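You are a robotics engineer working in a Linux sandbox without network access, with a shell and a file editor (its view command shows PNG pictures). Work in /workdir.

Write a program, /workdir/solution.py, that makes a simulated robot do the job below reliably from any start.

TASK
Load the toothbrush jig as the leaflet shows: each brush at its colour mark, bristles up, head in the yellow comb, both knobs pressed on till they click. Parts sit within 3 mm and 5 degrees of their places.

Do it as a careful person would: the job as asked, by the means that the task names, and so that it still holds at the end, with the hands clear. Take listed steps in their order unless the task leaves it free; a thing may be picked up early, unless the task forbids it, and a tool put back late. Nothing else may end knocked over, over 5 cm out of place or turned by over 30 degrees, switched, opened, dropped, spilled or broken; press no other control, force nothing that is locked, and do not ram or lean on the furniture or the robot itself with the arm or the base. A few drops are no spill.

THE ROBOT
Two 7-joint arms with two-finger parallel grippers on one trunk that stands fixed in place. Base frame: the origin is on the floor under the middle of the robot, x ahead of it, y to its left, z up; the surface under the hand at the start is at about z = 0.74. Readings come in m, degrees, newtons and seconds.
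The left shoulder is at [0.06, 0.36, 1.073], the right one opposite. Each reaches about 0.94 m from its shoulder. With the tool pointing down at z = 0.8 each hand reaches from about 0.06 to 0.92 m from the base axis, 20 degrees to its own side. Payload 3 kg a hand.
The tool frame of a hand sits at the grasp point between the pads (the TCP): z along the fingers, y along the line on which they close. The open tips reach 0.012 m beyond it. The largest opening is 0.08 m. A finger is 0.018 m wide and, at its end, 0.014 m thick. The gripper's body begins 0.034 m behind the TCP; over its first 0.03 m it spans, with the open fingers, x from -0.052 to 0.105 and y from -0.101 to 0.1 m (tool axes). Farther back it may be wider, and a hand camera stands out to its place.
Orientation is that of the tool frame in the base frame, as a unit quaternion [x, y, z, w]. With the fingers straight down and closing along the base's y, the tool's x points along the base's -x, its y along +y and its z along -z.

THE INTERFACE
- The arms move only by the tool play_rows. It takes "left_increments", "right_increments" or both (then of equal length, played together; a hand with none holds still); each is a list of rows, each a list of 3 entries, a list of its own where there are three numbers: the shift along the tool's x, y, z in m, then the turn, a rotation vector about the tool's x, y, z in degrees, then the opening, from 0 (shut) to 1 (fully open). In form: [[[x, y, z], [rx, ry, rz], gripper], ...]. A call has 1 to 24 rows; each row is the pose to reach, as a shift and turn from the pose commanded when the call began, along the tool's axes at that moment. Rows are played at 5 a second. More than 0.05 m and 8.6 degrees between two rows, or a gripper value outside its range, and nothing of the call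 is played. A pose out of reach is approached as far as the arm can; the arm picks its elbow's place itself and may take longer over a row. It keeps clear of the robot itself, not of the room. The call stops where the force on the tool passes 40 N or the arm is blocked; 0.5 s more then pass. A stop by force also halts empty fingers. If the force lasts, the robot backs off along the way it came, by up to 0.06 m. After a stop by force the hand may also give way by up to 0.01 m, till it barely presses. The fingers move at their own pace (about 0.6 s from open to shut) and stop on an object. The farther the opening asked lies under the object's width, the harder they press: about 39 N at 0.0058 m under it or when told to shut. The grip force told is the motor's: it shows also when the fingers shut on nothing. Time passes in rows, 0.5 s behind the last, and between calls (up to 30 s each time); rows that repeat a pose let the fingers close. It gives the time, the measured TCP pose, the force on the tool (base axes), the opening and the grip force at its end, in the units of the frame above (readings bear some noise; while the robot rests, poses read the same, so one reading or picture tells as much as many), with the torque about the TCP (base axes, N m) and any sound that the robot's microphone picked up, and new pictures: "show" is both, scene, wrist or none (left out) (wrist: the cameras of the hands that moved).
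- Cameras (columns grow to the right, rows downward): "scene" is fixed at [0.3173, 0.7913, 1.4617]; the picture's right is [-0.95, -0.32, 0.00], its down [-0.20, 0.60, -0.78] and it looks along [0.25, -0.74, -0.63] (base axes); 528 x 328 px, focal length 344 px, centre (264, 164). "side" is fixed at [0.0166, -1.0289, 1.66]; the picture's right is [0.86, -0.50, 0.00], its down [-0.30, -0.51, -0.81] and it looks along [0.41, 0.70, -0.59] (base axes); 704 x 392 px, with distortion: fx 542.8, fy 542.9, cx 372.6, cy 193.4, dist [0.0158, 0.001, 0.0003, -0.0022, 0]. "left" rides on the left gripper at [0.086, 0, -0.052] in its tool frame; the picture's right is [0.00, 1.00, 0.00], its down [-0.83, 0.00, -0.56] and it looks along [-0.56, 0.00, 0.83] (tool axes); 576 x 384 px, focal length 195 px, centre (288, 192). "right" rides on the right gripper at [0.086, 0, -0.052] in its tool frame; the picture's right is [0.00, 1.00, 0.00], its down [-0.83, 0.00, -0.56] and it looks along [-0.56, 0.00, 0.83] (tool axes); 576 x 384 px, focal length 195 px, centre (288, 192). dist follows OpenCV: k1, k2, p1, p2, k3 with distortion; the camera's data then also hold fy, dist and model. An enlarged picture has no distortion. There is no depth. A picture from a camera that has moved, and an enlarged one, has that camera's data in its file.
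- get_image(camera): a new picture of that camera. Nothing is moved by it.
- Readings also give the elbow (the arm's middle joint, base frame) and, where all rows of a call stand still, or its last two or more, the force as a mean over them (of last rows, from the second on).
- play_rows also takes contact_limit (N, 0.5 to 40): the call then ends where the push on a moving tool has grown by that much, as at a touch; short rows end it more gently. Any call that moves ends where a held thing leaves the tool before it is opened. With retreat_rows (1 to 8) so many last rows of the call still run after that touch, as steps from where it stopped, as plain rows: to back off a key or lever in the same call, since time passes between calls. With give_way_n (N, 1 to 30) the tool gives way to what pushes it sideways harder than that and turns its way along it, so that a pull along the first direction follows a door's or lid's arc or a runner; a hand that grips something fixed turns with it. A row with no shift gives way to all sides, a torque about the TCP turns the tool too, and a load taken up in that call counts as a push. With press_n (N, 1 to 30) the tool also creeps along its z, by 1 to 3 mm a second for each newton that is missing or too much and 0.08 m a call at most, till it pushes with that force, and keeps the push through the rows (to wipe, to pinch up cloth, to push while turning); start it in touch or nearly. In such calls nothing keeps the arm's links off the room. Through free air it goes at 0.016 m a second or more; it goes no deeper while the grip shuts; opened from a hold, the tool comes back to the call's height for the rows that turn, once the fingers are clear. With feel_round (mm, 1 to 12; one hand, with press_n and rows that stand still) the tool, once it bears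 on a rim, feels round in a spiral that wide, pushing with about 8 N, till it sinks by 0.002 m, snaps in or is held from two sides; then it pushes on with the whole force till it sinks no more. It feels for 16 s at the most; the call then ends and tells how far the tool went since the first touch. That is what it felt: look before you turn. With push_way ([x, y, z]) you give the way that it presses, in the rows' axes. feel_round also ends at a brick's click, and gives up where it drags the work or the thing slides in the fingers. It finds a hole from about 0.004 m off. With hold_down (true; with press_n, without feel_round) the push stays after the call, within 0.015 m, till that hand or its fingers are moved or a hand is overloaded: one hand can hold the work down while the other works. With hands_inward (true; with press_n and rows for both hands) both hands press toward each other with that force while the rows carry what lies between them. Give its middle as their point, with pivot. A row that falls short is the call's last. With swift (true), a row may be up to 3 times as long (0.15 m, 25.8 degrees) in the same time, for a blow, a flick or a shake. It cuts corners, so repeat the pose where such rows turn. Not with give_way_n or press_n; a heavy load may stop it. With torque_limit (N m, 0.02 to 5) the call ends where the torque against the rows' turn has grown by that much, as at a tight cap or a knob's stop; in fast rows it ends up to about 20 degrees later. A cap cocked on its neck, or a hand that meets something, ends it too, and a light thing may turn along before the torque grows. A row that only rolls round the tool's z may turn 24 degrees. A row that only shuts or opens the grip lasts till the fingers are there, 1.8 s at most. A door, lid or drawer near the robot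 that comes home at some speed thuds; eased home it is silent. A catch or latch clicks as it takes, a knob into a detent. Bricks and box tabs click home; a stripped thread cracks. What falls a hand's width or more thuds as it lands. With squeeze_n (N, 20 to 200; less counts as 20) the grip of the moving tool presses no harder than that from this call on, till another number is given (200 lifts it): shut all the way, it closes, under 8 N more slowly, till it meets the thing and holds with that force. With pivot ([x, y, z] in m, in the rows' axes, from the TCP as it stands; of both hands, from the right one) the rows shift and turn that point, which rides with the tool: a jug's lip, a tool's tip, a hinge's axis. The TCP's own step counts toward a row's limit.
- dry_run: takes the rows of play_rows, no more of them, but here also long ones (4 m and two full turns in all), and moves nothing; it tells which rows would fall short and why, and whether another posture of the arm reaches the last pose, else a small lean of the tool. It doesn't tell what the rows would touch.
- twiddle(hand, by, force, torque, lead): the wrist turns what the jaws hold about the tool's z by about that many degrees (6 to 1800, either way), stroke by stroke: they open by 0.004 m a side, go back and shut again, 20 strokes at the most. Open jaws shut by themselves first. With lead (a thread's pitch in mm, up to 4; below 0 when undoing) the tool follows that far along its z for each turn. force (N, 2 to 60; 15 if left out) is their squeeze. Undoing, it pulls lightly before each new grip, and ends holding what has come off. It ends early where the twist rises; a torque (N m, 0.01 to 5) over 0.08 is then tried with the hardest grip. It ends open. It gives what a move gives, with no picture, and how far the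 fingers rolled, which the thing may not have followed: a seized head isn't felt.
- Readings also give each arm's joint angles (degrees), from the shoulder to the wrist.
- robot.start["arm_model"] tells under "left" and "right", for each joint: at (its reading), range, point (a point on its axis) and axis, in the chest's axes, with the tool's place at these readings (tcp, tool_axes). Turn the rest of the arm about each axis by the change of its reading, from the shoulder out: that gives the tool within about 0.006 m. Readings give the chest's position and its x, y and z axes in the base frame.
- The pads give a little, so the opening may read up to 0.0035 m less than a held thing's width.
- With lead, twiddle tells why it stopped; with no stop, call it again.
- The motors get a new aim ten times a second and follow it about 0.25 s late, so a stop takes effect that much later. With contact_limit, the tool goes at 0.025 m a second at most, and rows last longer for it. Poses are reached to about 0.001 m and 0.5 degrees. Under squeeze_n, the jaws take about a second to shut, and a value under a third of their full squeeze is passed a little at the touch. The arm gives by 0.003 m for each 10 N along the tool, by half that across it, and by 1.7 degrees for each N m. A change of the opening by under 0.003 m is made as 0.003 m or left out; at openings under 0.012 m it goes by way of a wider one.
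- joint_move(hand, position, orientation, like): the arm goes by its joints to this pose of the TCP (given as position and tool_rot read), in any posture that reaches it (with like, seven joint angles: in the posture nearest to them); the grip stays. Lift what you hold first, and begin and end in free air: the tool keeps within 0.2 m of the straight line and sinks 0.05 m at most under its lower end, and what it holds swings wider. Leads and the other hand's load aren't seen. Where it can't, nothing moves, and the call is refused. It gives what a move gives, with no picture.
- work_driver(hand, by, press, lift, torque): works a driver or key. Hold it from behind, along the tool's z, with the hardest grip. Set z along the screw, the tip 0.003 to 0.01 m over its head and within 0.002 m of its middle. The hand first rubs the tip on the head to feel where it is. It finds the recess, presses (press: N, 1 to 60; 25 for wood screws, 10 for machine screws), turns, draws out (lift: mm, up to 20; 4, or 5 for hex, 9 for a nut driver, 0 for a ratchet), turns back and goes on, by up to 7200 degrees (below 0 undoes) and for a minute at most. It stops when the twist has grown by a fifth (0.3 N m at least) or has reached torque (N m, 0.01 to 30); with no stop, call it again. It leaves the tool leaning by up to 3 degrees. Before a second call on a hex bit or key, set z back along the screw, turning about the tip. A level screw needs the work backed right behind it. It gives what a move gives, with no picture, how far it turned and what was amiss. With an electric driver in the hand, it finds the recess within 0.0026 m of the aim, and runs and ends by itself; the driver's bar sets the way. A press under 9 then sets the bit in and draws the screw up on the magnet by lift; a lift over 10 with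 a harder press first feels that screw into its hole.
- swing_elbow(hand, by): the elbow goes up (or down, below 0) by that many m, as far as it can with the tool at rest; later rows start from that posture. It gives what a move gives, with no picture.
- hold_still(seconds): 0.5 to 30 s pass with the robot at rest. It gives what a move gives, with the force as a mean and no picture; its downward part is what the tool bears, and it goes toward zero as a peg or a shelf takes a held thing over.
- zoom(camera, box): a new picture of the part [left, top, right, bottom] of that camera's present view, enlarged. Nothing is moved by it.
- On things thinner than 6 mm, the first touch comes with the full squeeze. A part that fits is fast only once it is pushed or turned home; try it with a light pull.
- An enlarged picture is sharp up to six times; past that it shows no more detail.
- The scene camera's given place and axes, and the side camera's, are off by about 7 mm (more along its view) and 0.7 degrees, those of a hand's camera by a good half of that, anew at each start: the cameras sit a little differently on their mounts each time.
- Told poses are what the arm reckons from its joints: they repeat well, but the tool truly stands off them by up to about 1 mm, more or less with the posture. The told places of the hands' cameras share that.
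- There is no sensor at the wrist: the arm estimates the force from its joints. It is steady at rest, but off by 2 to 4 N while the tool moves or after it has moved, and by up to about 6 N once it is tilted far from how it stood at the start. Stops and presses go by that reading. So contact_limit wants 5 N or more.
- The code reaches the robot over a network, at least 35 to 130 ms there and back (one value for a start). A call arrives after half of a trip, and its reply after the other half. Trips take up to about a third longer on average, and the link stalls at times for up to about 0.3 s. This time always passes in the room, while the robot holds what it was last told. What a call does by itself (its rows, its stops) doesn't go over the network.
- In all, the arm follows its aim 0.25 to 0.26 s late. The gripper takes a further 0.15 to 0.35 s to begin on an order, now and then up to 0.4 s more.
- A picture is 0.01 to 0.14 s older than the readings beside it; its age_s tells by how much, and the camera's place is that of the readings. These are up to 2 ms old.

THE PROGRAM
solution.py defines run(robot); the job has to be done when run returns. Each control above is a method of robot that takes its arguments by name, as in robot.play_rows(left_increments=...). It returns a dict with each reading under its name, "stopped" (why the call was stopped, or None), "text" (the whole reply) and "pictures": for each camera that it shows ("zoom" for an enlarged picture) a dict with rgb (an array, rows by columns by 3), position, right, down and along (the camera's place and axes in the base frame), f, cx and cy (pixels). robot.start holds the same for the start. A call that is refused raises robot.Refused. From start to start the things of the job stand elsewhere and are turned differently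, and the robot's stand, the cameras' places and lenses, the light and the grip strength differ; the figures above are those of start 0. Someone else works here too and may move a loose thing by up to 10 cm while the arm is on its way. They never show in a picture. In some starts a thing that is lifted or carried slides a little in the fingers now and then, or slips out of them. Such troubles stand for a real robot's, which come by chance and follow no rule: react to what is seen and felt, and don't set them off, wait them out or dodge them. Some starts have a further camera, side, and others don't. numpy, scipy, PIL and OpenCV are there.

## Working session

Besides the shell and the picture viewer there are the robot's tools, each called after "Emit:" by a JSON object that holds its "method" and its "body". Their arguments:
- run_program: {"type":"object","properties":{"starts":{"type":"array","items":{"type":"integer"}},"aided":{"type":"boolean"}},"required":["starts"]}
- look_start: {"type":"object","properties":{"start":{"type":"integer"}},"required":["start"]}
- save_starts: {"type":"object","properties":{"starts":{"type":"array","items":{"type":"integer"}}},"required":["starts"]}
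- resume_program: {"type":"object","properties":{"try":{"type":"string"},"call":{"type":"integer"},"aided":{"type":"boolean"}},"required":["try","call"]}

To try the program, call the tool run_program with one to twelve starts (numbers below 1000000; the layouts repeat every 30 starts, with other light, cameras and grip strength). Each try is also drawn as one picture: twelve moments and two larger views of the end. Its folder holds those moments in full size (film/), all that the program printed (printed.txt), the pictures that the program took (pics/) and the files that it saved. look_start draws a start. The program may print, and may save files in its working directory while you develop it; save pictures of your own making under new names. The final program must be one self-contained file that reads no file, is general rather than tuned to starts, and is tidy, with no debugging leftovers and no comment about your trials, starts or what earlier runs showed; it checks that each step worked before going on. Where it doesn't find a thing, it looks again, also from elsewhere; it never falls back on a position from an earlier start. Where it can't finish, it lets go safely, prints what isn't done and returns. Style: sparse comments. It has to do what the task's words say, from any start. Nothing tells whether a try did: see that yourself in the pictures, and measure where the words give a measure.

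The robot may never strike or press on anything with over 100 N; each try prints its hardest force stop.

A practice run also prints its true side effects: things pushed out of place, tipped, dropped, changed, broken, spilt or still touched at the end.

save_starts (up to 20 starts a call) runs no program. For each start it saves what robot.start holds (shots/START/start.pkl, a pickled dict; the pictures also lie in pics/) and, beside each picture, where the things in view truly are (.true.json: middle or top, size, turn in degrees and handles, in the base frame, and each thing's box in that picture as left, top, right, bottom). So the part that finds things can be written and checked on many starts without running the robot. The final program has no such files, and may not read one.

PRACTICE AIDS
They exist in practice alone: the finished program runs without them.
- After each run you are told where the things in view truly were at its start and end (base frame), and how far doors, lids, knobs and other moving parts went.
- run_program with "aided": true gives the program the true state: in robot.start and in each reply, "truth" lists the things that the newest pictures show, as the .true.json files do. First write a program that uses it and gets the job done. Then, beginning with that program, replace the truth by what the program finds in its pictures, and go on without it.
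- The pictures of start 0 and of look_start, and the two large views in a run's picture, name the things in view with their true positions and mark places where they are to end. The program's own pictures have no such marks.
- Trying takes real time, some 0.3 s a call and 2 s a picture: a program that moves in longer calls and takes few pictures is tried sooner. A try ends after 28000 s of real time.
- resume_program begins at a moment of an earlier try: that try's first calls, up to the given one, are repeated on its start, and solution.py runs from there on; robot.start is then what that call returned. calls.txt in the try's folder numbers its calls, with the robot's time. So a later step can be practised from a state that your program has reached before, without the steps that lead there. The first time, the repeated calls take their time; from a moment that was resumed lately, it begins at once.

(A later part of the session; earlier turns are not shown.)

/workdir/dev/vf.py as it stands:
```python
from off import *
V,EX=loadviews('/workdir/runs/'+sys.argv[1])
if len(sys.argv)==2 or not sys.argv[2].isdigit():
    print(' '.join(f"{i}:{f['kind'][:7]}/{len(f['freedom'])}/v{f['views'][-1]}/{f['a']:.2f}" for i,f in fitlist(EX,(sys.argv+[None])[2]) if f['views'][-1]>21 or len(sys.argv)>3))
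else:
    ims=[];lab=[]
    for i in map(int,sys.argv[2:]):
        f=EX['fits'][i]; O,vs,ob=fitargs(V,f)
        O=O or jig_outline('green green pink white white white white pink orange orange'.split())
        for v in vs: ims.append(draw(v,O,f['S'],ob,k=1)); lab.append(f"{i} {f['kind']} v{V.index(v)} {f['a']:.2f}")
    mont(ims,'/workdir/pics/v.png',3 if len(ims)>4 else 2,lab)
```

Emit:
{"method": "run_program", "body": {"starts": [47,49,50,53,56,57,59,35]}}

```text
start 47: the program ran to its end; ended at 604 s after 368 calls; force stops 0; side effects: none; picture: runs/034_start47/film.png
truly, at the start (base frame, m): handle comb middle [0.498, -0.014, 0.753], turned 79.0 degrees; neck comb middle [0.824, 0.006, 0.753], turned -89.0 degrees; sample toothbrush middle [0.47, 0.396, 0.749], turned 108.0 degrees; sample toothbrush middle [0.412, -0.326, 0.749], turned 145.0 degrees; sample toothbrush middle [0.685, 0.403, 0.749], turned 94.0 degrees; sample toothbrush middle [0.613, -0.382, 0.749], turned 93.0 degrees; sample toothbrush middle [0.815, 0.384, 0.749], turned -90.0 degrees; sample toothbrush middle [0.737, -0.266, 0.749], turned 95.0 degrees; sample toothbrush middle [0.603, 0.34, 0.749], turned -68.0 degrees; sample toothbrush middle [0.86, -0.367, 0.749], turned -78.0 degrees; sample toothbrush middle [0.663, -0.294, 0.749], turned -84.0 degrees; sample toothbrush middle [0.758, 0.383, 0.749], turned -97.0 degrees; keeper bar middle [0.869, 0.049, 0.745], turned -91.0 degrees; push knob middle [0.449, 0.174, 0.749], turned 153.0 degrees; push knob middle [0.396, -0.126, 0.749], turned -119.0 degrees
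truly, at the end (base frame, m): handle comb middle [0.635, 0.051, 0.763], turned 90.0 degrees; neck comb middle [0.732, 0.051, 0.763], turned -90.0 degrees; sample toothbrush middle [0.683, 0.182, 0.775], turned 0.0 degrees; sample toothbrush middle [0.684, 0.153, 0.775], turned 0.0 degrees; sample toothbrush middle [0.684, 0.124, 0.775], turned 0.0 degrees; sample toothbrush middle [0.683, 0.008, 0.775], turned 0.0 degrees; sample toothbrush middle [0.683, 0.095, 0.775], turned 0.0 degrees; sample toothbrush middle [0.683, 0.036, 0.775], turned 0.0 degrees; sample toothbrush middle [0.683, 0.066, 0.775], turned 0.0 degrees; sample toothbrush middle [0.683, -0.021, 0.775], turned 0.0 degrees; sample toothbrush middle [0.685, -0.08, 0.775], turned 0.0 degrees; sample toothbrush middle [0.683, -0.05, 0.775], turned 0.0 degrees; keeper bar middle [0.689, 0.05, 0.784], turned -90.0 degrees; push knob middle [0.689, 0.216, 0.799], turned 153.0 degrees; push knob middle [0.689, -0.116, 0.799], turned -118.0 degrees
The jig is loaded.
real 451 cpu 39

start 49: the program ran to its end; ended at 712 s after 441 calls; force stops 0; side effects: none; picture: runs/034_start49/film.png
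truly, at the start (base frame, m): handle comb middle [0.471, 0.014, 0.753], turned -70.0 degrees; neck comb middle [0.816, -0.024, 0.753], turned -92.0 degrees; sample toothbrush middle [0.456, 0.357, 0.749], turned -118.0 degrees; sample toothbrush middle [0.334, -0.32, 0.749], turned 66.0 degrees; sample toothbrush middle [0.646, 0.31, 0.749], turned 91.0 degrees; sample toothbrush middle [0.5, -0.339, 0.749], turned 88.0 degrees; sample toothbrush middle [0.886, 0.3, 0.749], turned 47.0 degrees; sample toothbrush middle [0.721, -0.387, 0.749], turned 92.0 degrees; sample toothbrush middle [0.596, 0.259, 0.749], turned 93.0 degrees; sample toothbrush middle [0.809, -0.379, 0.749], turned -56.0 degrees; sample toothbrush middle [0.66, -0.467, 0.749], turned -102.0 degrees; sample toothbrush middle [0.762, 0.279, 0.749], turned 75.0 degrees; keeper bar middle [0.869, -0.067, 0.745], turned -89.0 degrees; push knob middle [0.538, 0.225, 0.749], turned 138.0 degrees; push knob middle [0.573, -0.249, 0.749], turned 160.0 degrees
truly, at the end (base frame, m): handle comb middle [0.635, -0.049, 0.763], turned -90.0 degrees; neck comb middle [0.732, -0.05, 0.763], turned 90.0 degrees; sample toothbrush middle [0.683, 0.081, 0.775], turned 0.0 degrees; sample toothbrush middle [0.684, 0.052, 0.775], turned 0.0 degrees; sample toothbrush middle [0.684, 0.023, 0.775], turned 0.0 degrees; sample toothbrush middle [0.684, -0.064, 0.775], turned 0.0 degrees; sample toothbrush middle [0.684, -0.006, 0.775], turned 0.0 degrees; sample toothbrush middle [0.683, -0.093, 0.775], turned 0.0 degrees; sample toothbrush middle [0.684, -0.035, 0.775], turned 0.0 degrees; sample toothbrush middle [0.683, -0.122, 0.775], turned 0.0 degrees; sample toothbrush middle [0.684, -0.18, 0.775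], turned 0.0 degrees; sample toothbrush middle [0.683, -0.151, 0.775], turned 0.0 degrees; keeper bar middle [0.689, -0.049, 0.784], turned -90.0 degrees; push knob middle [0.689, 0.116, 0.799], turned 138.0 degrees; push knob middle [0.689, -0.216, 0.799], turned -82.0 degrees
Looking again: the brass knob slipped out of the fingers.
The jig is loaded.
real 507 cpu 46

start 50: the program ran to its end; ended at 719 s after 427 calls; force stops 0; side effects: none; picture: runs/034_start50/film.png
truly, at the start (base frame, m): handle comb middle [0.471, -0.086, 0.753], turned -116.0 degrees; neck comb middle [0.806, -0.029, 0.753], turned -86.0 degrees; sample toothbrush middle [0.475, 0.257, 0.749], turned 71.0 degrees; sample toothbrush middle [0.492, -0.36, 0.749], turned 17.0 degrees; sample toothbrush middle [0.676, 0.267, 0.749], turned 90.0 degrees; sample toothbrush middle [0.615, -0.374, 0.749], turned 89.0 degrees; sample toothbrush middle [0.845, 0.266, 0.749], turned -133.0 degrees; sample toothbrush middle [0.741, -0.397, 0.749], turned -82.0 degrees; sample toothbrush middle [0.571, 0.306, 0.749], turned 99.0 degrees; sample toothbrush middle [0.83, -0.337, 0.749], turned 110.0 degrees; sample toothbrush middle [0.672, -0.419, 0.749], turned -75.0 degrees; sample toothbrush middle [0.733, 0.251, 0.749], turned -97.0 degrees; keeper bar middle [0.873, -0.033, 0.745], turned -92.0 degrees; push knob middle [0.449, 0.135, 0.749], turned -103.0 degrees; push knob middle [0.393, -0.258, 0.749], turned -11.0 degrees
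truly, at the end (base frame, m): handle comb middle [0.635, -0.049, 0.763], turned -90.0 degrees; neck comb middle [0.732, -0.049, 0.763], turned -90.0 degrees; sample toothbrush middle [0.683, 0.081, 0.775], turned 0.0 degrees; sample toothbrush middle [0.683, 0.053, 0.775], turned 0.0 degrees; sample toothbrush middle [0.685, 0.024, 0.775], turned 0.0 degrees; sample toothbrush middle [0.683, -0.064, 0.775], turned 0.0 degrees; sample toothbrush middle [0.683, -0.034, 0.775], turned 0.0 degrees; sample toothbrush middle [0.683, -0.092, 0.775], turned 0.0 degrees; sample toothbrush middle [0.684, -0.005, 0.775], turned 0.0 degrees; sample toothbrush middle [0.683, -0.121, 0.775], turned 0.0 degrees; sample toothbrush middle [0.683, -0.18, 0.775], turned 0.0 degrees; sample toothbrush middle [0.684, -0.15, 0.775], turned 0.0 degrees; keeper bar middle [0.69, -0.05, 0.784], turned -90.0 degrees; push knob middle [0.689, 0.116, 0.799], turned -103.0 degrees; push knob middle [0.689, -0.216, 0.799], turned -11.0 degrees
The jig is loaded.
real 522 cpu 51

start 53: the program ran to its end; ended at 567 s after 353 calls; force stops 0; side effects: none; picture: runs/034_start53/film.png
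truly, at the start (base frame, m): handle comb middle [0.401, 0.007, 0.753], turned 99.0 degrees; neck comb middle [0.831, 0.007, 0.753], turned -91.0 degrees; sample toothbrush middle [0.488, 0.27, 0.749], turned 81.0 degrees; sample toothbrush middle [0.394, -0.286, 0.749], turned -127.0 degrees; sample toothbrush middle [0.546, 0.225, 0.749], turned 83.0 degrees; sample toothbrush middle [0.591, -0.328, 0.749], turned 99.0 degrees; sample toothbrush middle [0.888, 0.312, 0.749], turned -134.0 degrees; sample toothbrush middle [0.75, -0.363, 0.749], turned 89.0 degrees; sample toothbrush middle [0.674, 0.398, 0.749], turned -101.0 degrees; sample toothbrush middle [0.826, -0.334, 0.749], turned -88.0 degrees; sample toothbrush middle [0.663, -0.376, 0.749], turned 97.0 degrees; sample toothbrush middle [0.753, 0.274, 0.749], turned 79.0 degrees; keeper bar middle [0.882, -0.169, 0.745], turned 93.0 degrees; push knob middle [0.513, 0.104, 0.749], turned 148.0 degrees; push knob middle [0.536, -0.259, 0.749], turned -175.0 degrees
truly, at the end (base frame, m): handle comb middle [0.635, -0.049, 0.763], turned 90.0 degrees; neck comb middle [0.732, -0.049, 0.763], turned -90.0 degrees; sample toothbrush middle [0.683, 0.082, 0.775], turned 0.0 degrees; sample toothbrush middle [0.683, 0.053, 0.775], turned 0.0 degrees; sample toothbrush middle [0.683, 0.023, 0.775], turned 0.0 degrees; sample toothbrush middle [0.683, -0.064, 0.775], turned 0.0 degrees; sample toothbrush middle [0.684, -0.034, 0.775], turned 0.0 degrees; sample toothbrush middle [0.684, -0.092, 0.775], turned 0.0 degrees; sample toothbrush middle [0.684, -0.005, 0.775], turned 0.0 degrees; sample toothbrush middle [0.683, -0.121, 0.775], turned 0.0 degrees; sample toothbrush middle [0.683, -0.18,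 0.775], turned 0.0 degrees; sample toothbrush middle [0.684, -0.15, 0.775], turned 0.0 degrees; keeper bar middle [0.689, -0.049, 0.784], turned 90.0 degrees; push knob middle [0.689, 0.116, 0.799], turned 148.0 degrees; push knob middle [0.689, -0.216, 0.799], turned -175.0 degrees
The jig is loaded.
real 417 cpu 37

start 56: the program ran to its end; ended at 982 s after 557 calls; force stops 0; side effects: none; picture: runs/034_start56/film.png
truly, at the start (base frame, m): handle comb middle [0.496, -0.002, 0.753], turned -99.0 degrees; neck comb middle [0.817, 0.088, 0.753], turned -91.0 degrees; sample toothbrush middle [0.476, 0.369, 0.749], turned 91.0 degrees; sample toothbrush middle [0.421, -0.228, 0.749], turned 171.0 degrees; sample toothbrush middle [0.678, 0.372, 0.749], turned 82.0 degrees; sample toothbrush middle [0.555, -0.308, 0.749], turned 95.0 degrees; sample toothbrush middle [0.883, 0.488, 0.749], turned -31.0 degrees; sample toothbrush middle [0.735, -0.254, 0.749], turned 96.0 degrees; sample toothbrush middle [0.536, 0.275, 0.749], turned 85.0 degrees; sample toothbrush middle [0.823, -0.302, 0.749], turned -86.0 degrees; sample toothbrush middle [0.614, -0.297, 0.749], turned -79.0 degrees; sample toothbrush middle [0.744, 0.414, 0.749], turned -80.0 degrees; keeper bar middle [0.867, 0.031, 0.745], turned -89.0 degrees; push knob middle [0.425, 0.194, 0.749], turned 148.0 degrees; push knob middle [0.429, 0.005, 0.749], turned -2.0 degrees
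truly, at the end (base frame, m): handle comb middle [0.635, 0.051, 0.763], turned -90.0 degrees; neck comb middle [0.732, 0.051, 0.763], turned -90.0 degrees; sample toothbrush middle [0.683, 0.182, 0.775], turned 0.0 degrees; sample toothbrush middle [0.683, 0.152, 0.775], turned 0.0 degrees; sample toothbrush middle [0.684, 0.124, 0.775], turned 0.0 degrees; sample toothbrush middle [0.683, 0.008, 0.775], turned 0.0 degrees; sample toothbrush middle [0.683, 0.095, 0.775], turned 0.0 degrees; sample toothbrush middle [0.683, 0.037, 0.775], turned 0.0 degrees; sample toothbrush middle [0.684, 0.066, 0.775], turned 0.0 degrees; sample toothbrush middle [0.683, -0.021, 0.775], turned 0.0 degrees; sample toothbrush middle [0.684, -0.079, 0.775], turned 0.0 degrees; sample toothbrush middle [0.683, -0.05, 0.775], turned 0.0 degrees; keeper bar middle [0.689, 0.05, 0.784], turned -90.0 degrees; push knob middle [0.689, 0.216, 0.799], turned 150.0 degrees; push knob middle [0.689, -0.116, 0.799], turned -2.0 degrees
Looking again: the yellow comb slipped out of the fingers.
Looking again: the green brush slipped out of the fingers.
The jig is loaded.
real 717 cpu 93

start 57: the program ran to its end; ended at 638 s after 371 calls; force stops 0; side effects: none; picture: runs/034_start57/film.png
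truly, at the start (base frame, m): handle comb middle [0.517, -0.083, 0.753], turned -97.0 degrees; neck comb middle [0.827, -0.054, 0.753], turned 88.0 degrees; sample toothbrush middle [0.471, 0.252, 0.749], turned -83.0 degrees; sample toothbrush middle [0.352, -0.316, 0.749], turned 82.0 degrees; sample toothbrush middle [0.691, 0.29, 0.749], turned 112.0 degrees; sample toothbrush middle [0.569, -0.374, 0.749], turned 117.0 degrees; sample toothbrush middle [0.807, 0.278, 0.749], turned -87.0 degrees; sample toothbrush middle [0.758, -0.327, 0.749], turned 90.0 degrees; sample toothbrush middle [0.537, 0.268, 0.749], turned 88.0 degrees; sample toothbrush middle [0.822, -0.34, 0.749], turned 88.0 degrees; sample toothbrush middle [0.699, -0.347, 0.749], turned -79.0 degrees; sample toothbrush middle [0.76, 0.293, 0.749], turned -92.0 degrees; keeper bar middle [0.877, -0.124, 0.745], turned -90.0 degrees; push knob middle [0.349, 0.066, 0.749], turned 94.0 degrees; push knob middle [0.454, -0.23, 0.749], turned -157.0 degrees
truly, at the end (base frame, m): handle comb middle [0.635, -0.049, 0.763], turned -90.0 degrees; neck comb middle [0.732, -0.049, 0.763], turned 90.0 degrees; sample toothbrush middle [0.683, 0.082, 0.775], turned 0.0 degrees; sample toothbrush middle [0.683, 0.052, 0.775], turned 0.0 degrees; sample toothbrush middle [0.684, 0.024, 0.775], turned 0.0 degrees; sample toothbrush middle [0.684, -0.092, 0.775], turned 0.0 degrees; sample toothbrush middle [0.683, -0.006, 0.775], turned 0.0 degrees; sample toothbrush middle [0.684, -0.063, 0.775], turned 0.0 degrees; sample toothbrush middle [0.683, -0.034, 0.775], turned 0.0 degrees; sample toothbrush middle [0.683, -0.122, 0.775], turned 0.0 degrees; sample toothbrush middle [0.685, -0.18, 0.775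], turned 0.0 degrees; sample toothbrush middle [0.683, -0.15, 0.775], turned 0.0 degrees; keeper bar middle [0.689, -0.049, 0.784], turned -90.0 degrees; push knob middle [0.689, 0.116, 0.799], turned 94.0 degrees; push knob middle [0.689, -0.216, 0.799], turned -156.0 degrees
Looking again: the blue comb is not where it was.
The jig is loaded.
real 450 cpu 55

start 59: the program ran to its end; ended at 613 s after 373 calls; force stops 0; side effects: none; picture: runs/034_start59/film.png
truly, at the start (base frame, m): handle comb middle [0.436, 0.016, 0.753], turned -44.0 degrees; neck comb middle [0.819, 0.072, 0.753], turned -95.0 degrees; sample toothbrush middle [0.342, 0.235, 0.749], turned -128.0 degrees; sample toothbrush middle [0.477, -0.257, 0.749], turned -117.0 degrees; sample toothbrush middle [0.657, 0.439, 0.749], turned 98.0 degrees; sample toothbrush middle [0.604, -0.333, 0.749], turned 90.0 degrees; sample toothbrush middle [0.844, 0.406, 0.749], turned -72.0 degrees; sample toothbrush middle [0.738, -0.297, 0.749], turned 100.0 degrees; sample toothbrush middle [0.531, 0.415, 0.749], turned 58.0 degrees; sample toothbrush middle [0.846, -0.362, 0.749], turned -131.0 degrees; sample toothbrush middle [0.661, -0.224, 0.749], turned -83.0 degrees; sample toothbrush middle [0.745, 0.346, 0.749], turned -79.0 degrees; keeper bar middle [0.877, 0.05, 0.745], turned -90.0 degrees; push knob middle [0.541, 0.273, 0.749], turned -53.0 degrees; push knob middle [0.386, -0.186, 0.749], turned -140.0 degrees
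truly, at the end (base frame, m): handle comb middle [0.635, 0.051, 0.763], turned -90.0 degrees; neck comb middle [0.732, 0.051, 0.763], turned 90.0 degrees; sample toothbrush middle [0.683, 0.181, 0.775], turned 0.0 degrees; sample toothbrush middle [0.683, 0.152, 0.775], turned 0.0 degrees; sample toothbrush middle [0.683, 0.123, 0.775], turned 0.0 degrees; sample toothbrush middle [0.683, 0.007, 0.775], turned 0.0 degrees; sample toothbrush middle [0.683, 0.065, 0.775], turned 0.0 degrees; sample toothbrush middle [0.683, 0.037, 0.775], turned 0.0 degrees; sample toothbrush middle [0.683, 0.094, 0.775], turned 0.0 degrees; sample toothbrush middle [0.683, -0.021, 0.775], turned 0.0 degrees; sample toothbrush middle [0.684, -0.08, 0.775], turned 0.0 degrees; sample toothbrush middle [0.683, -0.05, 0.775], turned 0.0 degrees; keeper bar middle [0.689, 0.05, 0.784], turned -90.0 degrees; push knob middle [0.689, 0.216, 0.799], turned -53.0 degrees; push knob middle [0.689, -0.116, 0.799], turned -139.0 degrees
The jig is loaded.
real 445 cpu 39

start 35: the program ran to its end; ended at 607 s after 375 calls; force stops 0; side effects: none; picture: runs/034_start35/film.png
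truly, at the start (base frame, m): handle comb middle [0.515, -0.05, 0.753], turned -90.0 degrees; neck comb middle [0.804, -0.014, 0.753], turned -88.0 degrees; sample toothbrush middle [0.401, 0.112, 0.749], turned 96.0 degrees; sample toothbrush middle [0.381, -0.321, 0.749], turned 93.0 degrees; sample toothbrush middle [0.679, 0.322, 0.749], turned 77.0 degrees; sample toothbrush middle [0.519, -0.401, 0.749], turned -50.0 degrees; sample toothbrush middle [0.828, 0.281, 0.749], turned -105.0 degrees; sample toothbrush middle [0.752, -0.379, 0.749], turned 97.0 degrees; sample toothbrush middle [0.523, 0.272, 0.749], turned 57.0 degrees; sample toothbrush middle [0.818, -0.3, 0.749], turned -89.0 degrees; sample toothbrush middle [0.642, -0.338, 0.749], turned -112.0 degrees; sample toothbrush middle [0.747, 0.265, 0.749], turned -95.0 degrees; keeper bar middle [0.881, -0.07, 0.745], turned -85.0 degrees; push knob middle [0.551, 0.016, 0.749], turned 144.0 degrees; push knob middle [0.508, -0.251, 0.749], turned -49.0 degrees
truly, at the end (base frame, m): handle comb middle [0.635, -0.049, 0.763], turned -90.0 degrees; neck comb middle [0.732, -0.049, 0.763], turned -90.0 degrees; sample toothbrush middle [0.683, 0.081, 0.775], turned 0.0 degrees; sample toothbrush middle [0.685, 0.053, 0.775], turned 0.0 degrees; sample toothbrush middle [0.683, 0.024, 0.775], turned 0.0 degrees; sample toothbrush middle [0.684, -0.092, 0.775], turned 0.0 degrees; sample toothbrush middle [0.683, -0.006, 0.775], turned 0.0 degrees; sample toothbrush middle [0.684, -0.063, 0.775], turned 0.0 degrees; sample toothbrush middle [0.684, -0.034, 0.775], turned 0.0 degrees; sample toothbrush middle [0.683, -0.121, 0.775], turned 0.0 degrees; sample toothbrush middle [0.685, -0.18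, 0.775], turned 0.0 degrees; sample toothbrush middle [0.683, -0.15, 0.775], turned 0.0 degrees; keeper bar middle [0.689, -0.049, 0.784], turned 90.0 degrees; push knob middle [0.689, 0.116, 0.799], turned 144.0 degrees; push knob middle [0.689, -0.216, 0.799], turned -50.0 degrees
The jig is loaded.
real 434 cpu 37
```

```bash
cd /workdir/dev; python3 mg.py 034 | sed -E 's/ \| [0-9.]+:wig2//g'; for r in ../runs/034_start5[06] ../runs/033_start42; do echo == $r; grep -E '^##|examine|handover|tilt|drag|relay' $r/trace.txt | cut -c4-120 | sed 's/, /,/g'; done
```

```text
034_start35 101.3:wig2 | 483.4:sight red bar 0.62
034_start47 151.3:wig2 | 155.7:wig3 | 409.9:inspect orange brush 0.89 [2.0,-0.2,0.0,0.2,-0.0,0.0]
034_start49 106.5:wig2 | 134.3:gauge yellow comb 0.87 [1,0,-6,0,-2,0] | 333.9:gauge pink brush 0.47 [-7,0,2,1,2,0] | 340.1:gauge pink brush 0.89 [7,0,-6,-1,-1,0] | 563.3:the brass knob slipped out of the fingers. | 623.5:exam brass knob [0.0,90.0,0.0] 0.89 [641,-239,741,-90,0,0] | tilt | 645.8:wig3
034_start50 139.3:wig2 | 163.8:gauge yellow comb 0.92 [-1,0,-4,0,-2,0] | 539.5:exam red bar [0.0,-0.0,0.0] 0.73 [824,-209,744,87,0,0] | 575.9:exam red bar [0.0,-0.0,0.0] 0.79 [780,-331,744,60,0,0] | 630.6:aim 0.57 [0.3,0.2,0.0,-0.2,-0.0,0.0]
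034_start53 105.8:wig2 | 488.8:wig3
034_start56 det pink brush 0.85 0.43 | 137.1:the yellow comb slipped out of the fingers. | det yellow comb 0.81 0.34 | det pink brush 0.82 0.45 | 201.2:exam yellow comb [0.0,-0.0,90.0] 0.80 [529,19,741,-90,0,0] | handover | 352.5:the green brush slipped out of the fingers. | det green brush 0.81 0.46 | det pink brush 0.85 0.44 | 408.6:exam green brush [0.0,-0.0,79.15] 0.80 [499,1,739,-82,0,0] | 482.2:exam green brush [0.0,-0.0,90.0] 0.80 [500,-7,740,-90,0,0] | handover | 601.5:gauge pink brush 0.85 [-3,0,-6,0,13,0] | 713.0:aim 0.59 [1.5,0.5,0.0,-0.4,-0.0,0.0] | 764.6:aim 0.53 [1.6,1.4,0.0,-0.5,-0.0,0.0]
034_start57 86.7:the blue comb is not where it was.
034_start59 det pink brush 0.81 0.47
== ../runs/034_start50
examine pink brush [0.0,-0.0,0.0] 0.9112 [675.65,267.05,740.11,89.64,-0.0,0.0]
relay yellow comb left 145 0 5 0 0.0272 [500.0,-50.39,740.67,90.0,-0.0,0.0]
drag red bar right [874.18,-122.19,765.3,16.29,-24.0,-180.0] [-0.0307,-0.1004,0.0]
examine red bar [0.0,-0.0,0.0] 0.8603 [851.02,-122.08,741.23,87.04,-0.0,0.0]
drag red bar right [854.82,-165.52,764.84,13.76,-12.0,-180.0] [-0.0278,-0.0856,0.0]
examine red bar [0.0,-0.0,0.0] 0.7258 [823.95,-208.54,743.64,86.74,0.15,-0.0]
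relay red bar right -12 0 0 0 0.03 [780.0,-330.35,740.67,60.0,-0.0,0.0]
examine red bar [0.0,-0.0,0.0] 0.7904 [779.91,-331.11,743.57,59.93,0.03,0.0]
relay red bar right 0 0 0 0 0.03 [780.0,-330.35,740.67,60.0,-0.0,0.0]
examine red bar [0.0,-0.0,0.0] 0.8168 [780.33,-330.28,741.23,60.15,-0.0,0.0]
The jig is loaded.
== ../runs/034_start56
relay yellow comb left 58 0 0 0 0.02 [500.0,-29.9,740.06,90.0,-0.0,0.0]
Looking again: the yellow comb slipped out of the fingers.
examine yellow comb [0.0,-0.0,90.0] 0.7965 [528.91,19.05,740.85,-90.37,0.11,0.0]
handover right [(116,0,0),(0,-8,0)] [484.0,-10.25,910.31,180.0,-0.0,135.0]
examine yellow comb [0.0,-0.0,0.0] 0.8346 [499.97,-30.33,740.11,90.38,0.0,0.0]
Looking again: the green brush slipped out of the fingers.
examine green brush [0.0,-0.0,79.15] 0.8048 [498.77,0.95,739.24,-82.36,-0.25,0.0]
examine white brush [0.0,-0.0,0.0] 0.947 [521.28,224.81,740.1,85.51,-0.0,0.0]
relay green brush left -8 0 0 0 0.0254 [500.0,-8.45,740.06,-90.0,-0.0,0.0]
examine green brush [0.0,-0.0,90.0] 0.7963 [500.32,-6.97,740.02,-90.33,-0.0,0.0]
handover right [(16,0,0),(-75,-8,0)] [584.0,-9.62,909.68,180.0,-0.0,135.0]
examine green brush [0.0,-0.0,0.0] 0.92 [499.55,-8.79,740.02,90.15,-0.0,0.0]
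drag red bar left [869.19,120.06,764.68,-16.52,-24.0,-180.0] [-0.029,0.1009,0.0]
examine red bar [0.0,-0.0,0.0] 0.8635 [846.07,118.07,740.1,92.03,-0.0,0.0]
drag red bar left [850.59,161.51,763.71,-14.1,-12.0,-180.0] [-0.022,0.0717,0.0]
examine red bar [0.0,-0.0,0.0] 0.9271 [831.74,171.6,740.1,92.37,-0.0,0.0]
The jig is loaded.
== ../runs/033_start42
relay yellow comb right -132 0 0 0 0.026 [420.0,49.38,739.79,90.0,-0.0,0.0]
Looking again: the yellow comb slipped out of the fingers.
examine yellow comb [0.0,-0.0,0.0] 0.8587 [449.28,57.83,739.39,90.19,-0.0,0.0]
drag red bar left [876.93,163.69,764.41,-13.51,-24.0,-180.0] [-0.0338,0.067,0.0]
examine red bar [0.0,-0.0,0.0] 0.7243 [839.84,229.86,739.39,86.5,-0.0,0.0]
The jig is loaded.
```

```bash
cd /workdir/dev; python3 vf.py 034_start59 'pink' all | cut -c1-300; python3 vf.py 034_start35 'red bar' | cut -c1-400; python3 vf.py 034_start56 'pink' | cut -c1-700;  python3 vf.py 034_start49 'pink' | cut -c1-700; grep -E 'pink' ../runs/034_start50/trace.txt | head -5 | cut -c1-200
```

```text
44:pink br/3/v10/0.59 45:pink br/3/v21/0.47 87:pink br/3/v40/0.93 88:pink br/3/v41/0.87 89:pink br/5/v41/0.89 91:pink br/3/v42/0.89 92:pink br/5/v42/0.88 117:pink br/3/v55/0.94 118:pink br/3/v56/0.89 119:pink br/5/v56/0.89 121:pink br/3/v57/0.92 122:pink br/5/v57/0.92 137:pink br/3/v64/0.91 140:pink
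145:red bar/3/v67/1.00 146:red bar/3/v72/0.97 147:red bar/6/v72/0.93 148:red bar/3/v72/0.97 149:red bar/6/v72/0.93 150:red bar/3/v74/0.62 151:red bar/2/v75/0.97 152:red bar/4/v75/1.00 153:red bar/2/v76/0.97 154:red bar/4/v76/0.99 155:red bar/3/v78/0.99 156:red bar/2/v79/1.00 157:red bar/4/v79/1.00 158:red bar/2/v80/1.00 159:red bar/4/v80/0.99 161:red bar/2/v81/0.96 162:red bar/4/v81/0.98
76:pink br/3/v37/0.45 77:pink br/3/v32/0.58 134:pink br/3/v64/0.44 135:pink br/3/v59/0.59 226:pink br/3/v91/0.90 227:pink br/3/v92/0.38 228:pink br/5/v92/0.85 230:pink br/3/v93/0.91 231:pink br/5/v93/0.91 256:pink br/3/v106/0.86 257:pink br/3/v107/0.87 258:pink br/5/v107/0.87 260:pink br/3/v108/0.90 261:pink br/5/v108/0.89 275:pink br/3/v115/0.93 279:pink br/3/v116/0.93
87:pink br/3/v40/0.90 88:pink br/3/v41/0.88 89:pink br/5/v41/0.89 91:pink br/3/v42/0.87 92:pink br/5/v42/0.86 117:pink br/3/v55/0.87 118:pink br/3/v56/0.40 119:pink br/5/v56/0.47 121:pink br/3/v57/0.51 122:pink br/5/v57/0.89 124:pink br/3/v58/0.92 125:pink br/5/v58/0.92 140:pink br/3/v65/0.93 143:pink br/3/v66/0.95
#  jig [686.98, -53.15, 750.0, 0.06, -0.0, 0.0] 0.7811 ['green', 'green', 'pink', 'white', 'white', 'white', 'white', 'pink', 'orange', 'orange']
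#  ['green', 'green', 'pink', 'white', 'white', 'white', 'white', 'pink', 'orange', 'orange']
#  ['green', 'green', 'pink', 'white', 'white', 'white', 'white', 'pink', 'orange', 'orange']
#  pink brush 0.9300000071525574 0.45 [830.62, -337.28, 740.67, 110.54, -0.0, 0.0]
#  examine pink brush [0.0, -0.0, 0.0] 0.9112 [675.65, 267.05, 740.11, 89.64, -0.0, 0.0]
```

```bash
cd /workdir/dev; ls -la; wc -l p*.py; cat build.sh; cat devlog.py
```

```text
total 240
drwxr-xr-x 4 agent agent  4096 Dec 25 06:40 .
drwxr-xr-x 8 agent agent  4096 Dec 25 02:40 ..
-rw-r--r-- 1 agent agent  1853 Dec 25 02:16 base0.py
-rw-r--r-- 1 agent agent   632 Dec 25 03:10 bm.npy
-rw-r--r-- 1 agent agent  3690 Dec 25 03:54 bm.py
-rwxr-xr-x 1 agent agent   166 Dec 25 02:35 build.sh
-rw-r--r-- 1 agent agent   176 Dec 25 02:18 cal0.npy
-rw-r--r-- 1 agent agent  1591 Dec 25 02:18 cal1.py
-rw-r--r-- 1 agent agent 10640 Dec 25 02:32 cal2.pkl
-rw-r--r-- 1 agent agent  3777 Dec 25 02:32 cal2.py
-rw-r--r-- 1 agent agent  2506 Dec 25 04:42 devlog.py
-rw-r--r-- 1 agent agent   134 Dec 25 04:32 ed.py
-rw-r--r-- 1 agent agent   302 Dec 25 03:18 errs.py
-rw-r--r-- 1 agent agent   799 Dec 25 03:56 gb.py
-rw-r--r-- 1 agent agent  1747 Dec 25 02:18 geo.py
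-rw-r--r-- 1 agent agent   286 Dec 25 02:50 jy.pkl
-rw-r--r-- 1 agent agent  2150 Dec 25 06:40 mg.py
-rw-r--r-- 1 agent agent   840 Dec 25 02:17 mont.py
-rw-r--r-- 1 agent agent  2612 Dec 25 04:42 off.py
-rw-r--r-- 1 agent agent  3973 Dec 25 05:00 p1_geometry.py
-rw-r--r-- 1 agent agent  6847 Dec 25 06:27 p2_shapes.py
-rw-r--r-- 1 agent agent 23521 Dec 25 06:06 p3_vision.py
-rw-r--r-- 1 agent agent  8053 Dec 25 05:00 p4_hand.py
-rw-r--r-- 1 agent agent 11578 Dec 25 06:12 p5_plan.py
-rw-r--r-- 1 agent agent 28444 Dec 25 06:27 p6_job.py
-rw-r--r-- 1 agent agent   734 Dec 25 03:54 sb.py
-rwxr-xr-x 1 agent agent   514 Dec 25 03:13 sm.sh
-rw-r--r-- 1 agent agent   255 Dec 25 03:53 t1.py
-rw-r--r-- 1 agent agent   283 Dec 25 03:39 t_a.py
-rw-r--r-- 1 agent agent   322 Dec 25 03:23 t_b.py
-rw-r--r-- 1 agent agent  2174 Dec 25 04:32 t_drop.py
-rw-r--r-- 1 agent agent  1536 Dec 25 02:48 t_survey.py
-rw-r--r-- 1 agent agent   786 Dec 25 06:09 t_tow.py
-rw-r--r-- 1 agent agent  1130 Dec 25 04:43 t_turn.py
-rw-r--r-- 1 agent agent   711 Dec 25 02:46 td.py
-rw-r--r-- 1 agent agent   506 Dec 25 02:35 tj.py
-rw-r--r-- 1 agent agent  1522 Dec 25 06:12 tp.py
-rw-r--r-- 1 agent agent   762 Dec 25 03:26 tq.py
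-rwxr-xr-x 1 agent agent   210 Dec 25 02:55 tr.sh
drwxr-xr-x 2 agent agent  4096 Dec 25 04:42 v1
drwxr-xr-x 2 agent agent  4096 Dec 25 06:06 v2
-rw-r--r-- 1 agent agent   675 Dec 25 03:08 vf.py
-rw-r--r-- 1 agent agent   203 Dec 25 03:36 vv.py
  116 p1_geometry.py
  132 p2_shapes.py
  441 p3_vision.py
  169 p4_hand.py
  212 p5_plan.py
  571 p6_job.py
 1641 total
#!/bin/bash
# build.sh [test.py] : development build with logging
cd /workdir/dev; cat p[0-9]*.py $1 devlog.py > ../solution.py; python3 -m py_compile ../solution.py


# ---- development only
import pickle, time
VIEWS = []
_view_init = View.__init__
def _logged(self, picture, hand):
    _view_init(self, picture, hand)
    ok, jpg = cv2.imencode('.png', picture['rgb'])
    VIEWS.append(dict(arm=hand.name, tool=self.tool, gap=self.gap, mount=hand.mount.copy(), camera=hand.camera, gains=hand.gains, t=hand.reply.get('time_s'),
                      pic={k: v for k, v in picture.items() if k != 'rgb'}, png=jpg, tag=TAG[0]))
    self.index = len(VIEWS) - 1; self.t = hand.reply.get('time_s')
TAG = ['']
View.__init__ = _logged
_read = Hand.read
TRACE = []
def _read2(self, reply):
    _read(self, reply)
    extra = [l for l in reply['text'].split('\n') if not l.startswith(('time_s', 'left_', 'right_', 'chest', 'left joints', 'right joints'))]
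    if not reply.get('pictures') or not TRACE: TRACE.append(f"{reply['time_s']:.1f} {self.name[0]} {np.round(self.tool[:3,3]*1000,1).tolist()} {np.round(self.split(self.tool)[3:6],1).tolist()} gap {self.gap*1000:.1f} grip {reply[self.name+'_grip_force']} F {self.force.tolist()} M {reply[self.name+'_moment']} q {[round(q) for q in reply[self.name+'_joint angles']]} v{len(VIEWS)} {' | '.join(extra)}")
Hand.read = _read2
_print = print
def print(*a):
    s = ' '.join(str(x) for x in a); TRACE.append('## ' + s); _print(s)
def note(*a):
    TRACE.append('#  ' + ' '.join(str(np.round(x, 4).tolist()) if isinstance(x, (np.ndarray, np.floating)) else str(x) for x in a))
def show(T):
    return np.round(np.r_[T[:3, 3] * 1000, angles(T)], 2).tolist()
EXTRA = {}
_run = run
def run(robot):
    t0 = time.time()
    try:
        _run(robot)
    finally:
        _print('real', round(time.time() - t0), 'cpu', round(time.process_time()))
        pickle.dump((VIEWS, EXTRA), open('views.pkl', 'wb'))
        open('trace.txt', 'w').write('\n'.join(TRACE))
FITS = []
_fit = fit
def fit(outline, T, views, freedom=FLAT, obstacles=None, reaches=(5, 2.5, 1.2)):
    S, a = _fit(outline, T, views, freedom, obstacles, reaches)
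    kind = [k.name + (str(n) if n else '') for b in [*BRUSHES.values(), *COMBS.values(), BAR, KNOB] for n, k in enumerate(b.stances) if k.outline is outline]
    FITS.append(dict(kind=kind[0] if kind else 'jig', T=T.copy(), S=S.copy(), a=a, views=[v.index for v in views], freedom=freedom, outline=None if kind else outline, own=[list(v.own) for v in views], t=views[-1].t,
                     obstacles=None if obstacles is None else vars(obstacles), reaches=reaches))
    return S, a
EXTRA['fits'] = FITS
```

```bash
cd /workdir/dev; cat p1_geometry.py p2_shapes.py
```

```text
"""Loads the toothbrush jig: two combs, ten brushes, the keeper bar and two knobs.

Everything is measured with the hand cameras. Lengths are in m, angles in degrees.
Poses are 4 x 4 matrices in the base frame. A part's own frame sits in the middle of
its underside, with x along its length (towards the head of a brush).
"""
import collections
import contextlib
import functools
import itertools

import cv2
import numpy as np
from scipy.optimize import least_squares
from scipy.spatial.transform import Rotation

MM = 0.001
inv = np.linalg.inv
norm = np.linalg.norm


class Trouble(Exception):
    """A step did not work; the parts have to be looked at again."""


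class Lost(Exception):
    """The job cannot go on."""


# ---------------------------------------------------------------- geometry

def pose(x=0.0, y=0.0, z=0.0, yaw=0.0, pitch=0.0, roll=0.0):
    T = np.eye(4)
    if yaw or pitch or roll:
        T[:3, :3] = Rotation.from_euler("ZYX", [yaw, pitch, roll], degrees=True).as_matrix()
    T[:3, 3] = x, y, z
    return T


def twist(v):
    """The pose for a shift and a rotation vector in radians."""
    T = np.eye(4)
    T[:3, :3] = cv2.Rodrigues(np.array(v[3:6], float))[0]
    T[:3, 3] = v[:3]
    return T


def apply(T, points):
    return np.asarray(points) @ T[:3, :3].T + T[:3, 3]


def raised(T, height):
    return pose(z=height) @ T


def angles(T):
    """Yaw, pitch and roll."""
    return np.degrees([np.arctan2(T[1, 0], T[0, 0]), -np.arcsin(np.clip(T[2, 0], -1, 1)),
                       np.arctan2(T[2, 1], T[2, 2])])


def wrap(angle, middle=0.0):
    return (angle - middle + 180) % 360 - 180 + middle


def block(x, y, z):
    """The corners of a box, from its ranges in mm."""
    return np.array(list(itertools.product(x, y, z)), float) * MM


def disc(x, y, z, rx, ry=None, n=16):
    a = np.arange(n) * 2 * np.pi / n
    return np.column_stack([x + rx * np.cos(a), y + (ry or rx) * np.sin(a), np.full(n, z)]) * MM


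def spans(low, high, n):
    cuts = np.linspace(low, high, n + 1)
    return list(zip(cuts, cuts[1:]))


class Boxes:
    """Oriented boxes that stand in the way of the hand or of the view."""

    def __init__(self, placed):
        items = [(T, piece.min(0), piece.max(0)) for T, pieces in placed for piece in pieces]
        self.middle = np.array([apply(T, (low + high) / 2) for T, low, high in items])
        self.axes = np.array([T[:3, :3].T for T, _, _ in items])
        self.half = np.array([(high - low) / 2 for _, low, high in items])

    def clearance(self, other, T, limit=20 * MM):
        """The least gap, up to the limit, to other boxes that are moved by T."""
        middle, axes = apply(T, other.middle), other.axes @ T[:3, :3].T
        extent = [np.einsum("nak,na->nk", np.abs(a), h) for a, h in ((self.axes, self.half), (axes, other.half))]
        offset = self.middle[:, None] - middle
        i, j = np.nonzero((np.abs(offset) - extent[0][:, None] - extent[1] < limit).all(-1))
        if not len(i):
            return limit
        a, b = self.axes[i], axes[j]
        ways = np.concatenate([a, b, np.cross(a[:, :, None], b[:, None]).reshape(-1, 9, 3) + 1e-9], 1)
        ways /= norm(ways, axis=2, keepdims=True)
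        gaps = np.abs(ways @ offset[i, j, :, None])
        for own, half in ((a, self.half[i]), (b, other.half[j])):
            gaps -= np.abs(ways @ own.transpose(0, 2, 1)) @ half[..., None]
        return min(limit, gaps.max(1).min())

    def hide(self, eye, points, margin=0.0):
        """Which points the boxes hide from the eye."""
        hidden = np.zeros(len(points), bool)
        for middle, axes, half in zip(self.middle, self.axes, self.half + margin):
            start, ray = axes @ (eye - middle), (points - eye) @ axes.T + 1e-12
            a, b = (-half - start) / ray, (half - start) / ray
            near, far = np.minimum(a, b).max(1), np.maximum(a, b).min(1)
            hidden |= (near < far) & (near > 0) & (far < 1)
        return hidden


# ---------------------------------------------------------------- shapes
# An outline is a list of (shade, convex pieces); the shade is what sets it off in a picture.

PLATE = 10 * MM
SLOTS = [29 * (4.5 - i) for i in range(10)]
MARK_X, POST_X, POST_Y = -110.5, 5.5, 166
COMB_X = {"yellow": 48.5, "blue": -48.5}
COMB_FLOOR, SOCKET_TOP, SHOULDER, PIN_TOP = 16, 7.6, 29, 52.5


def socket(x, side):
    return [block((x - 12.4, x + 12.4), (156.7 * side, 161.8 * side), (0, SOCKET_TOP))] + [
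        block((x + 7.6 * s, x + 12.4 * s), (140.2 * side, 156.7 * side), (0, SOCKET_TOP)) for s in (1, -1)]


def mark(y, inset=0):
    return block((MARK_X - 6.9 + inset, MARK_X + 6.9 - inset), (y - 10.4 + inset, y + 10.4 - inset), (0,))


SOCKETS = [piece for x in COMB_X.values() for side in (1, -1) for piece in socket(x, side)]
WALLS = [block(x, (-146, 146), (0, 25)) for x in ((-102.5, -96.5), (97, 103))]
POSTS = [block((POST_X - r, POST_X + r), (y - r, y + r), (0, top))
         for y in (POST_Y, -POST_Y) for r, top in ((8, SHOULDER), (3, PIN_TOP))]
BASE = [block((-120, 105), (-179, 179), (-10, 0)), block((-12, 12), (-200, 200), (-10, -4))]
JIG_SOLID = BASE + WALLS + POSTS + SOCKETS
PLATE_RIM = [block(x, y, (0,)) for x in spans(-120, 105, 4) for y in spans(-179, 179, 6)]


def comb_outline(colour, slot, halo):
    """A bright colour spreads beyond its edges by the halo."""
    sides = [-156] + [y + s * slot / 2 for y in SLOTS[::-1] for s in (-1, 1)] + [156]
    teeth, across = list(zip(sides[::2], sides[1::2])), (-7 - halo, 7 + halo)
    body = [block(x, across, (0, COMB_FLOOR + halo)) for x in spans(-156, 156, 12)]
    body += [np.vstack([block((a - halo / 2, b + halo / 2), across, (COMB_FLOOR, 22 + halo)),
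                        block((a + 1.6 - halo / 2, b - 1.6 + halo / 2), across, (26 + halo,))]) for a, b in teeth]
    return [(colour, body), ("lit " + colour, [block((a + 1.6, b - 1.6), (-7, 7), (26,)) for a, b in teeth])]


def brush_pieces():
    sections = [(-94.4, 2.5, 1.6, 8.3), (-91.5, 4.7, 1.4, 9.3), (-87.2, 5.1, 5.2, 9.6), (-82, 5.8, 0, 10.5),
                (-70, 6.7, -0.5, 11.6), (-50, 7.2, -0.4, 11.8), (-25, 6.8, -0.4, 12), (-5, 6, -0.4, 11.4),
                (12, 6.5, -0.4, 11.5), (27, 4.7, 1.1, 10.3), (42, 3.6, 2, 7.7), (55, 3.1, 1.8, 6.6), (64, 4.7, 1, 7.5),
                (76, 6.8, 0.6, 6.2), (87, 5.9, 1.4, 6.4), (92, 3.7, 2.4, 6), (94.1, 1.3, 2.9, 4.4)]
    a = np.radians(np.arange(15, 360, 30))
    rings = [np.column_stack([np.full(12, x), 1.035 * w * np.cos(a), (high + low + 1.035 * (high - low) * np.sin(a)) / 2])
             for x, w, low, high in sections]
    return [np.vstack(pair) * MM for pair in zip(rings, rings[1:])]


BRUSH_CAP, BRUSH_BODY = np.vstack(brush_pieces()[:2]), brush_pieces()[2:]
BRUSH_PADS = [disc(-8.2, 0, 11.2, 9.3, 3.9), disc(15.9, 0, 11.1, 10.8, 5.8)]
BRISTLES = np.vstack([disc(77.9, 0, z, 13.2, 5.3, 12) for z in (5, 17.8)])


class Kind:
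    """A sort of part, lying in one way. The pads grip it up to its flank; turns leave it looking the same."""

    def __init__(self, sort, colour, outline, solid, width, flank, turns):
        self.sort, self.colour, self.name = sort, colour, f"{colour} {sort}"
        self.outline, self.solid, self.turns = outline, solid, turns
        self.width, self.flank = width * MM, flank * MM
        self.boxes, self.corners = Boxes([(pose(), solid)]), np.vstack(solid)
        self.half, _, self.top = self.corners.max(0)
        self.back = solid[0][:, 2].max()
        self.upright, self.stance, self.stances, self.righted = self, pose(), [self], None

    def turned(self, turn):
        S = turn @ pose(z=-self.back / 2)
        S = raised(S, -apply(S, self.corners)[:, 2].min())
        outline = [(shade, [apply(S, p) for p in pieces if np.ptp(p[:, 2])]) for shade, pieces in self.outline]
        solid = [apply(S, piece) for piece in self.solid]
        _, width, height = np.ptp(solid[0], axis=0) / MM
        kind = Kind(self.sort, self.colour, outline, solid, width, 0.5 * height + 3, (0,))
        kind.upright, kind.stance = self.upright, S @ self.stance
        return kind

    def tumble(self, turn, righted):
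        """Adds a way to lie after a fall; a quarter turn leads from it to the righted one."""
        self.stances.append(self.turned(turn))
        self.stances[-1].righted = righted
        return self.stances[-1]


def brush_kind(colour):
    outline = [(colour, BRUSH_BODY + [BRISTLES]), ("not " + colour, BRUSH_PADS)]
    if colour == "white":
        outline = [("light", BRUSH_BODY[:10]), ("blue", BRUSH_PADS + [BRUSH_CAP, BRISTLES])]
    solid = [block((-94, 30), (-7, 7), (0, 11)), block((30, 62), (-4.5, 4.5), (0, 9)),
             block((62, 94), (-6.5, 6.5), (0, 18))]
    kind = Kind("brush", colour, outline, solid, 13, 8, (0,))
    sides = [kind.tumble(pose(roll=roll), kind) for roll in (90, -90)]
    kind.tumble(pose(pitch=-2.5, roll=180), sides[0])
    return kind


def comb_kind(colour, slot, halo):
    solid = [block((-156, 156), (-7, 7), (0, 26))]
    kind = Kind("comb", colour, comb_outline(colour, slot, halo), solid, 14, 24, (0, 180))
    kind.tumble(pose(roll=180), kind.tumble(pose(roll=90), kind))
    return kind


BRUSHES = {colour: brush_kind(colour) for colour in ("green", "pink", "orange", "white")}
COMBS = {"blue": comb_kind("blue", 15.9, 0.1), "yellow": comb_kind("yellow", 8.7, 0.65)}
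BAR = Kind("bar", "red", [("red", [block(x, (-9, 9), (0, 10)) for x in spans(-178, 178, 12)]),
                          ("not lit red", [disc(x, 0, 10, 3.6) for x in (POST_Y, -POST_Y)])],
           [block((-178, 178), (-9, 9), (0, 10))], 18, 10, (0, 180))
KNOB = Kind("knob", "brass",
            [("brass", [np.vstack([disc(0, 0, z, r, n=24) for z, r in ((0, 9), (16.5, 9), (18, 7.7))])])],
            [block((-9, 9), (-9, 9), (0, 18))], 18, 16, range(0, 360, 30))
LYING_KNOB = KNOB.tumble(pose(pitch=90), KNOB)
UPTURNED_KNOB = KNOB.tumble(pose(pitch=180), LYING_KNOB)
LEAFLET_LEAN = pose(pitch=30)
LEAFLET = [block((0, 30), (-212, 212), (-10, 310))]
LEAFLET_FACE = [apply(LEAFLET_LEAN, block((0,), y, z)) for y in spans(-210, 210, 6) for z in spans(0, 240, 4)]


def finger_pieces(gap):
    """Both fingers in the tool frame."""
    h = gap / MM / 2
    steps = (((-9, 9), 0, 14.5, (-5, 12)), ((-10, 10), 7, 20, (-13, -5)), ((-10.5, 10.5), 10, 26, (-34, -13)))
    return [block(x, (s * (h + a), s * (h + b)), z) for s in (1, -1) for x, a, b, z in steps]


PALM = [block((-24, 24), (-102, 102), (-60, -34))]
BODY = [(pose(), PALM + [block((-32, 32), (-103, 103), (-125, -60)), block((-53, -24), (-19, 19), (-82, -41)),
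                         block((-90, 90), (-90, 90), (-230, -125))]),
        (pose(94 * MM, 0, -65 * MM, pitch=-34), [block((-15, 15), (-15, 15), (-15, 15))])]
HAND_BODY = Boxes(BODY)
WHOLE_HAND = Boxes(BODY + [(pose(), finger_pieces(0.03))])
```

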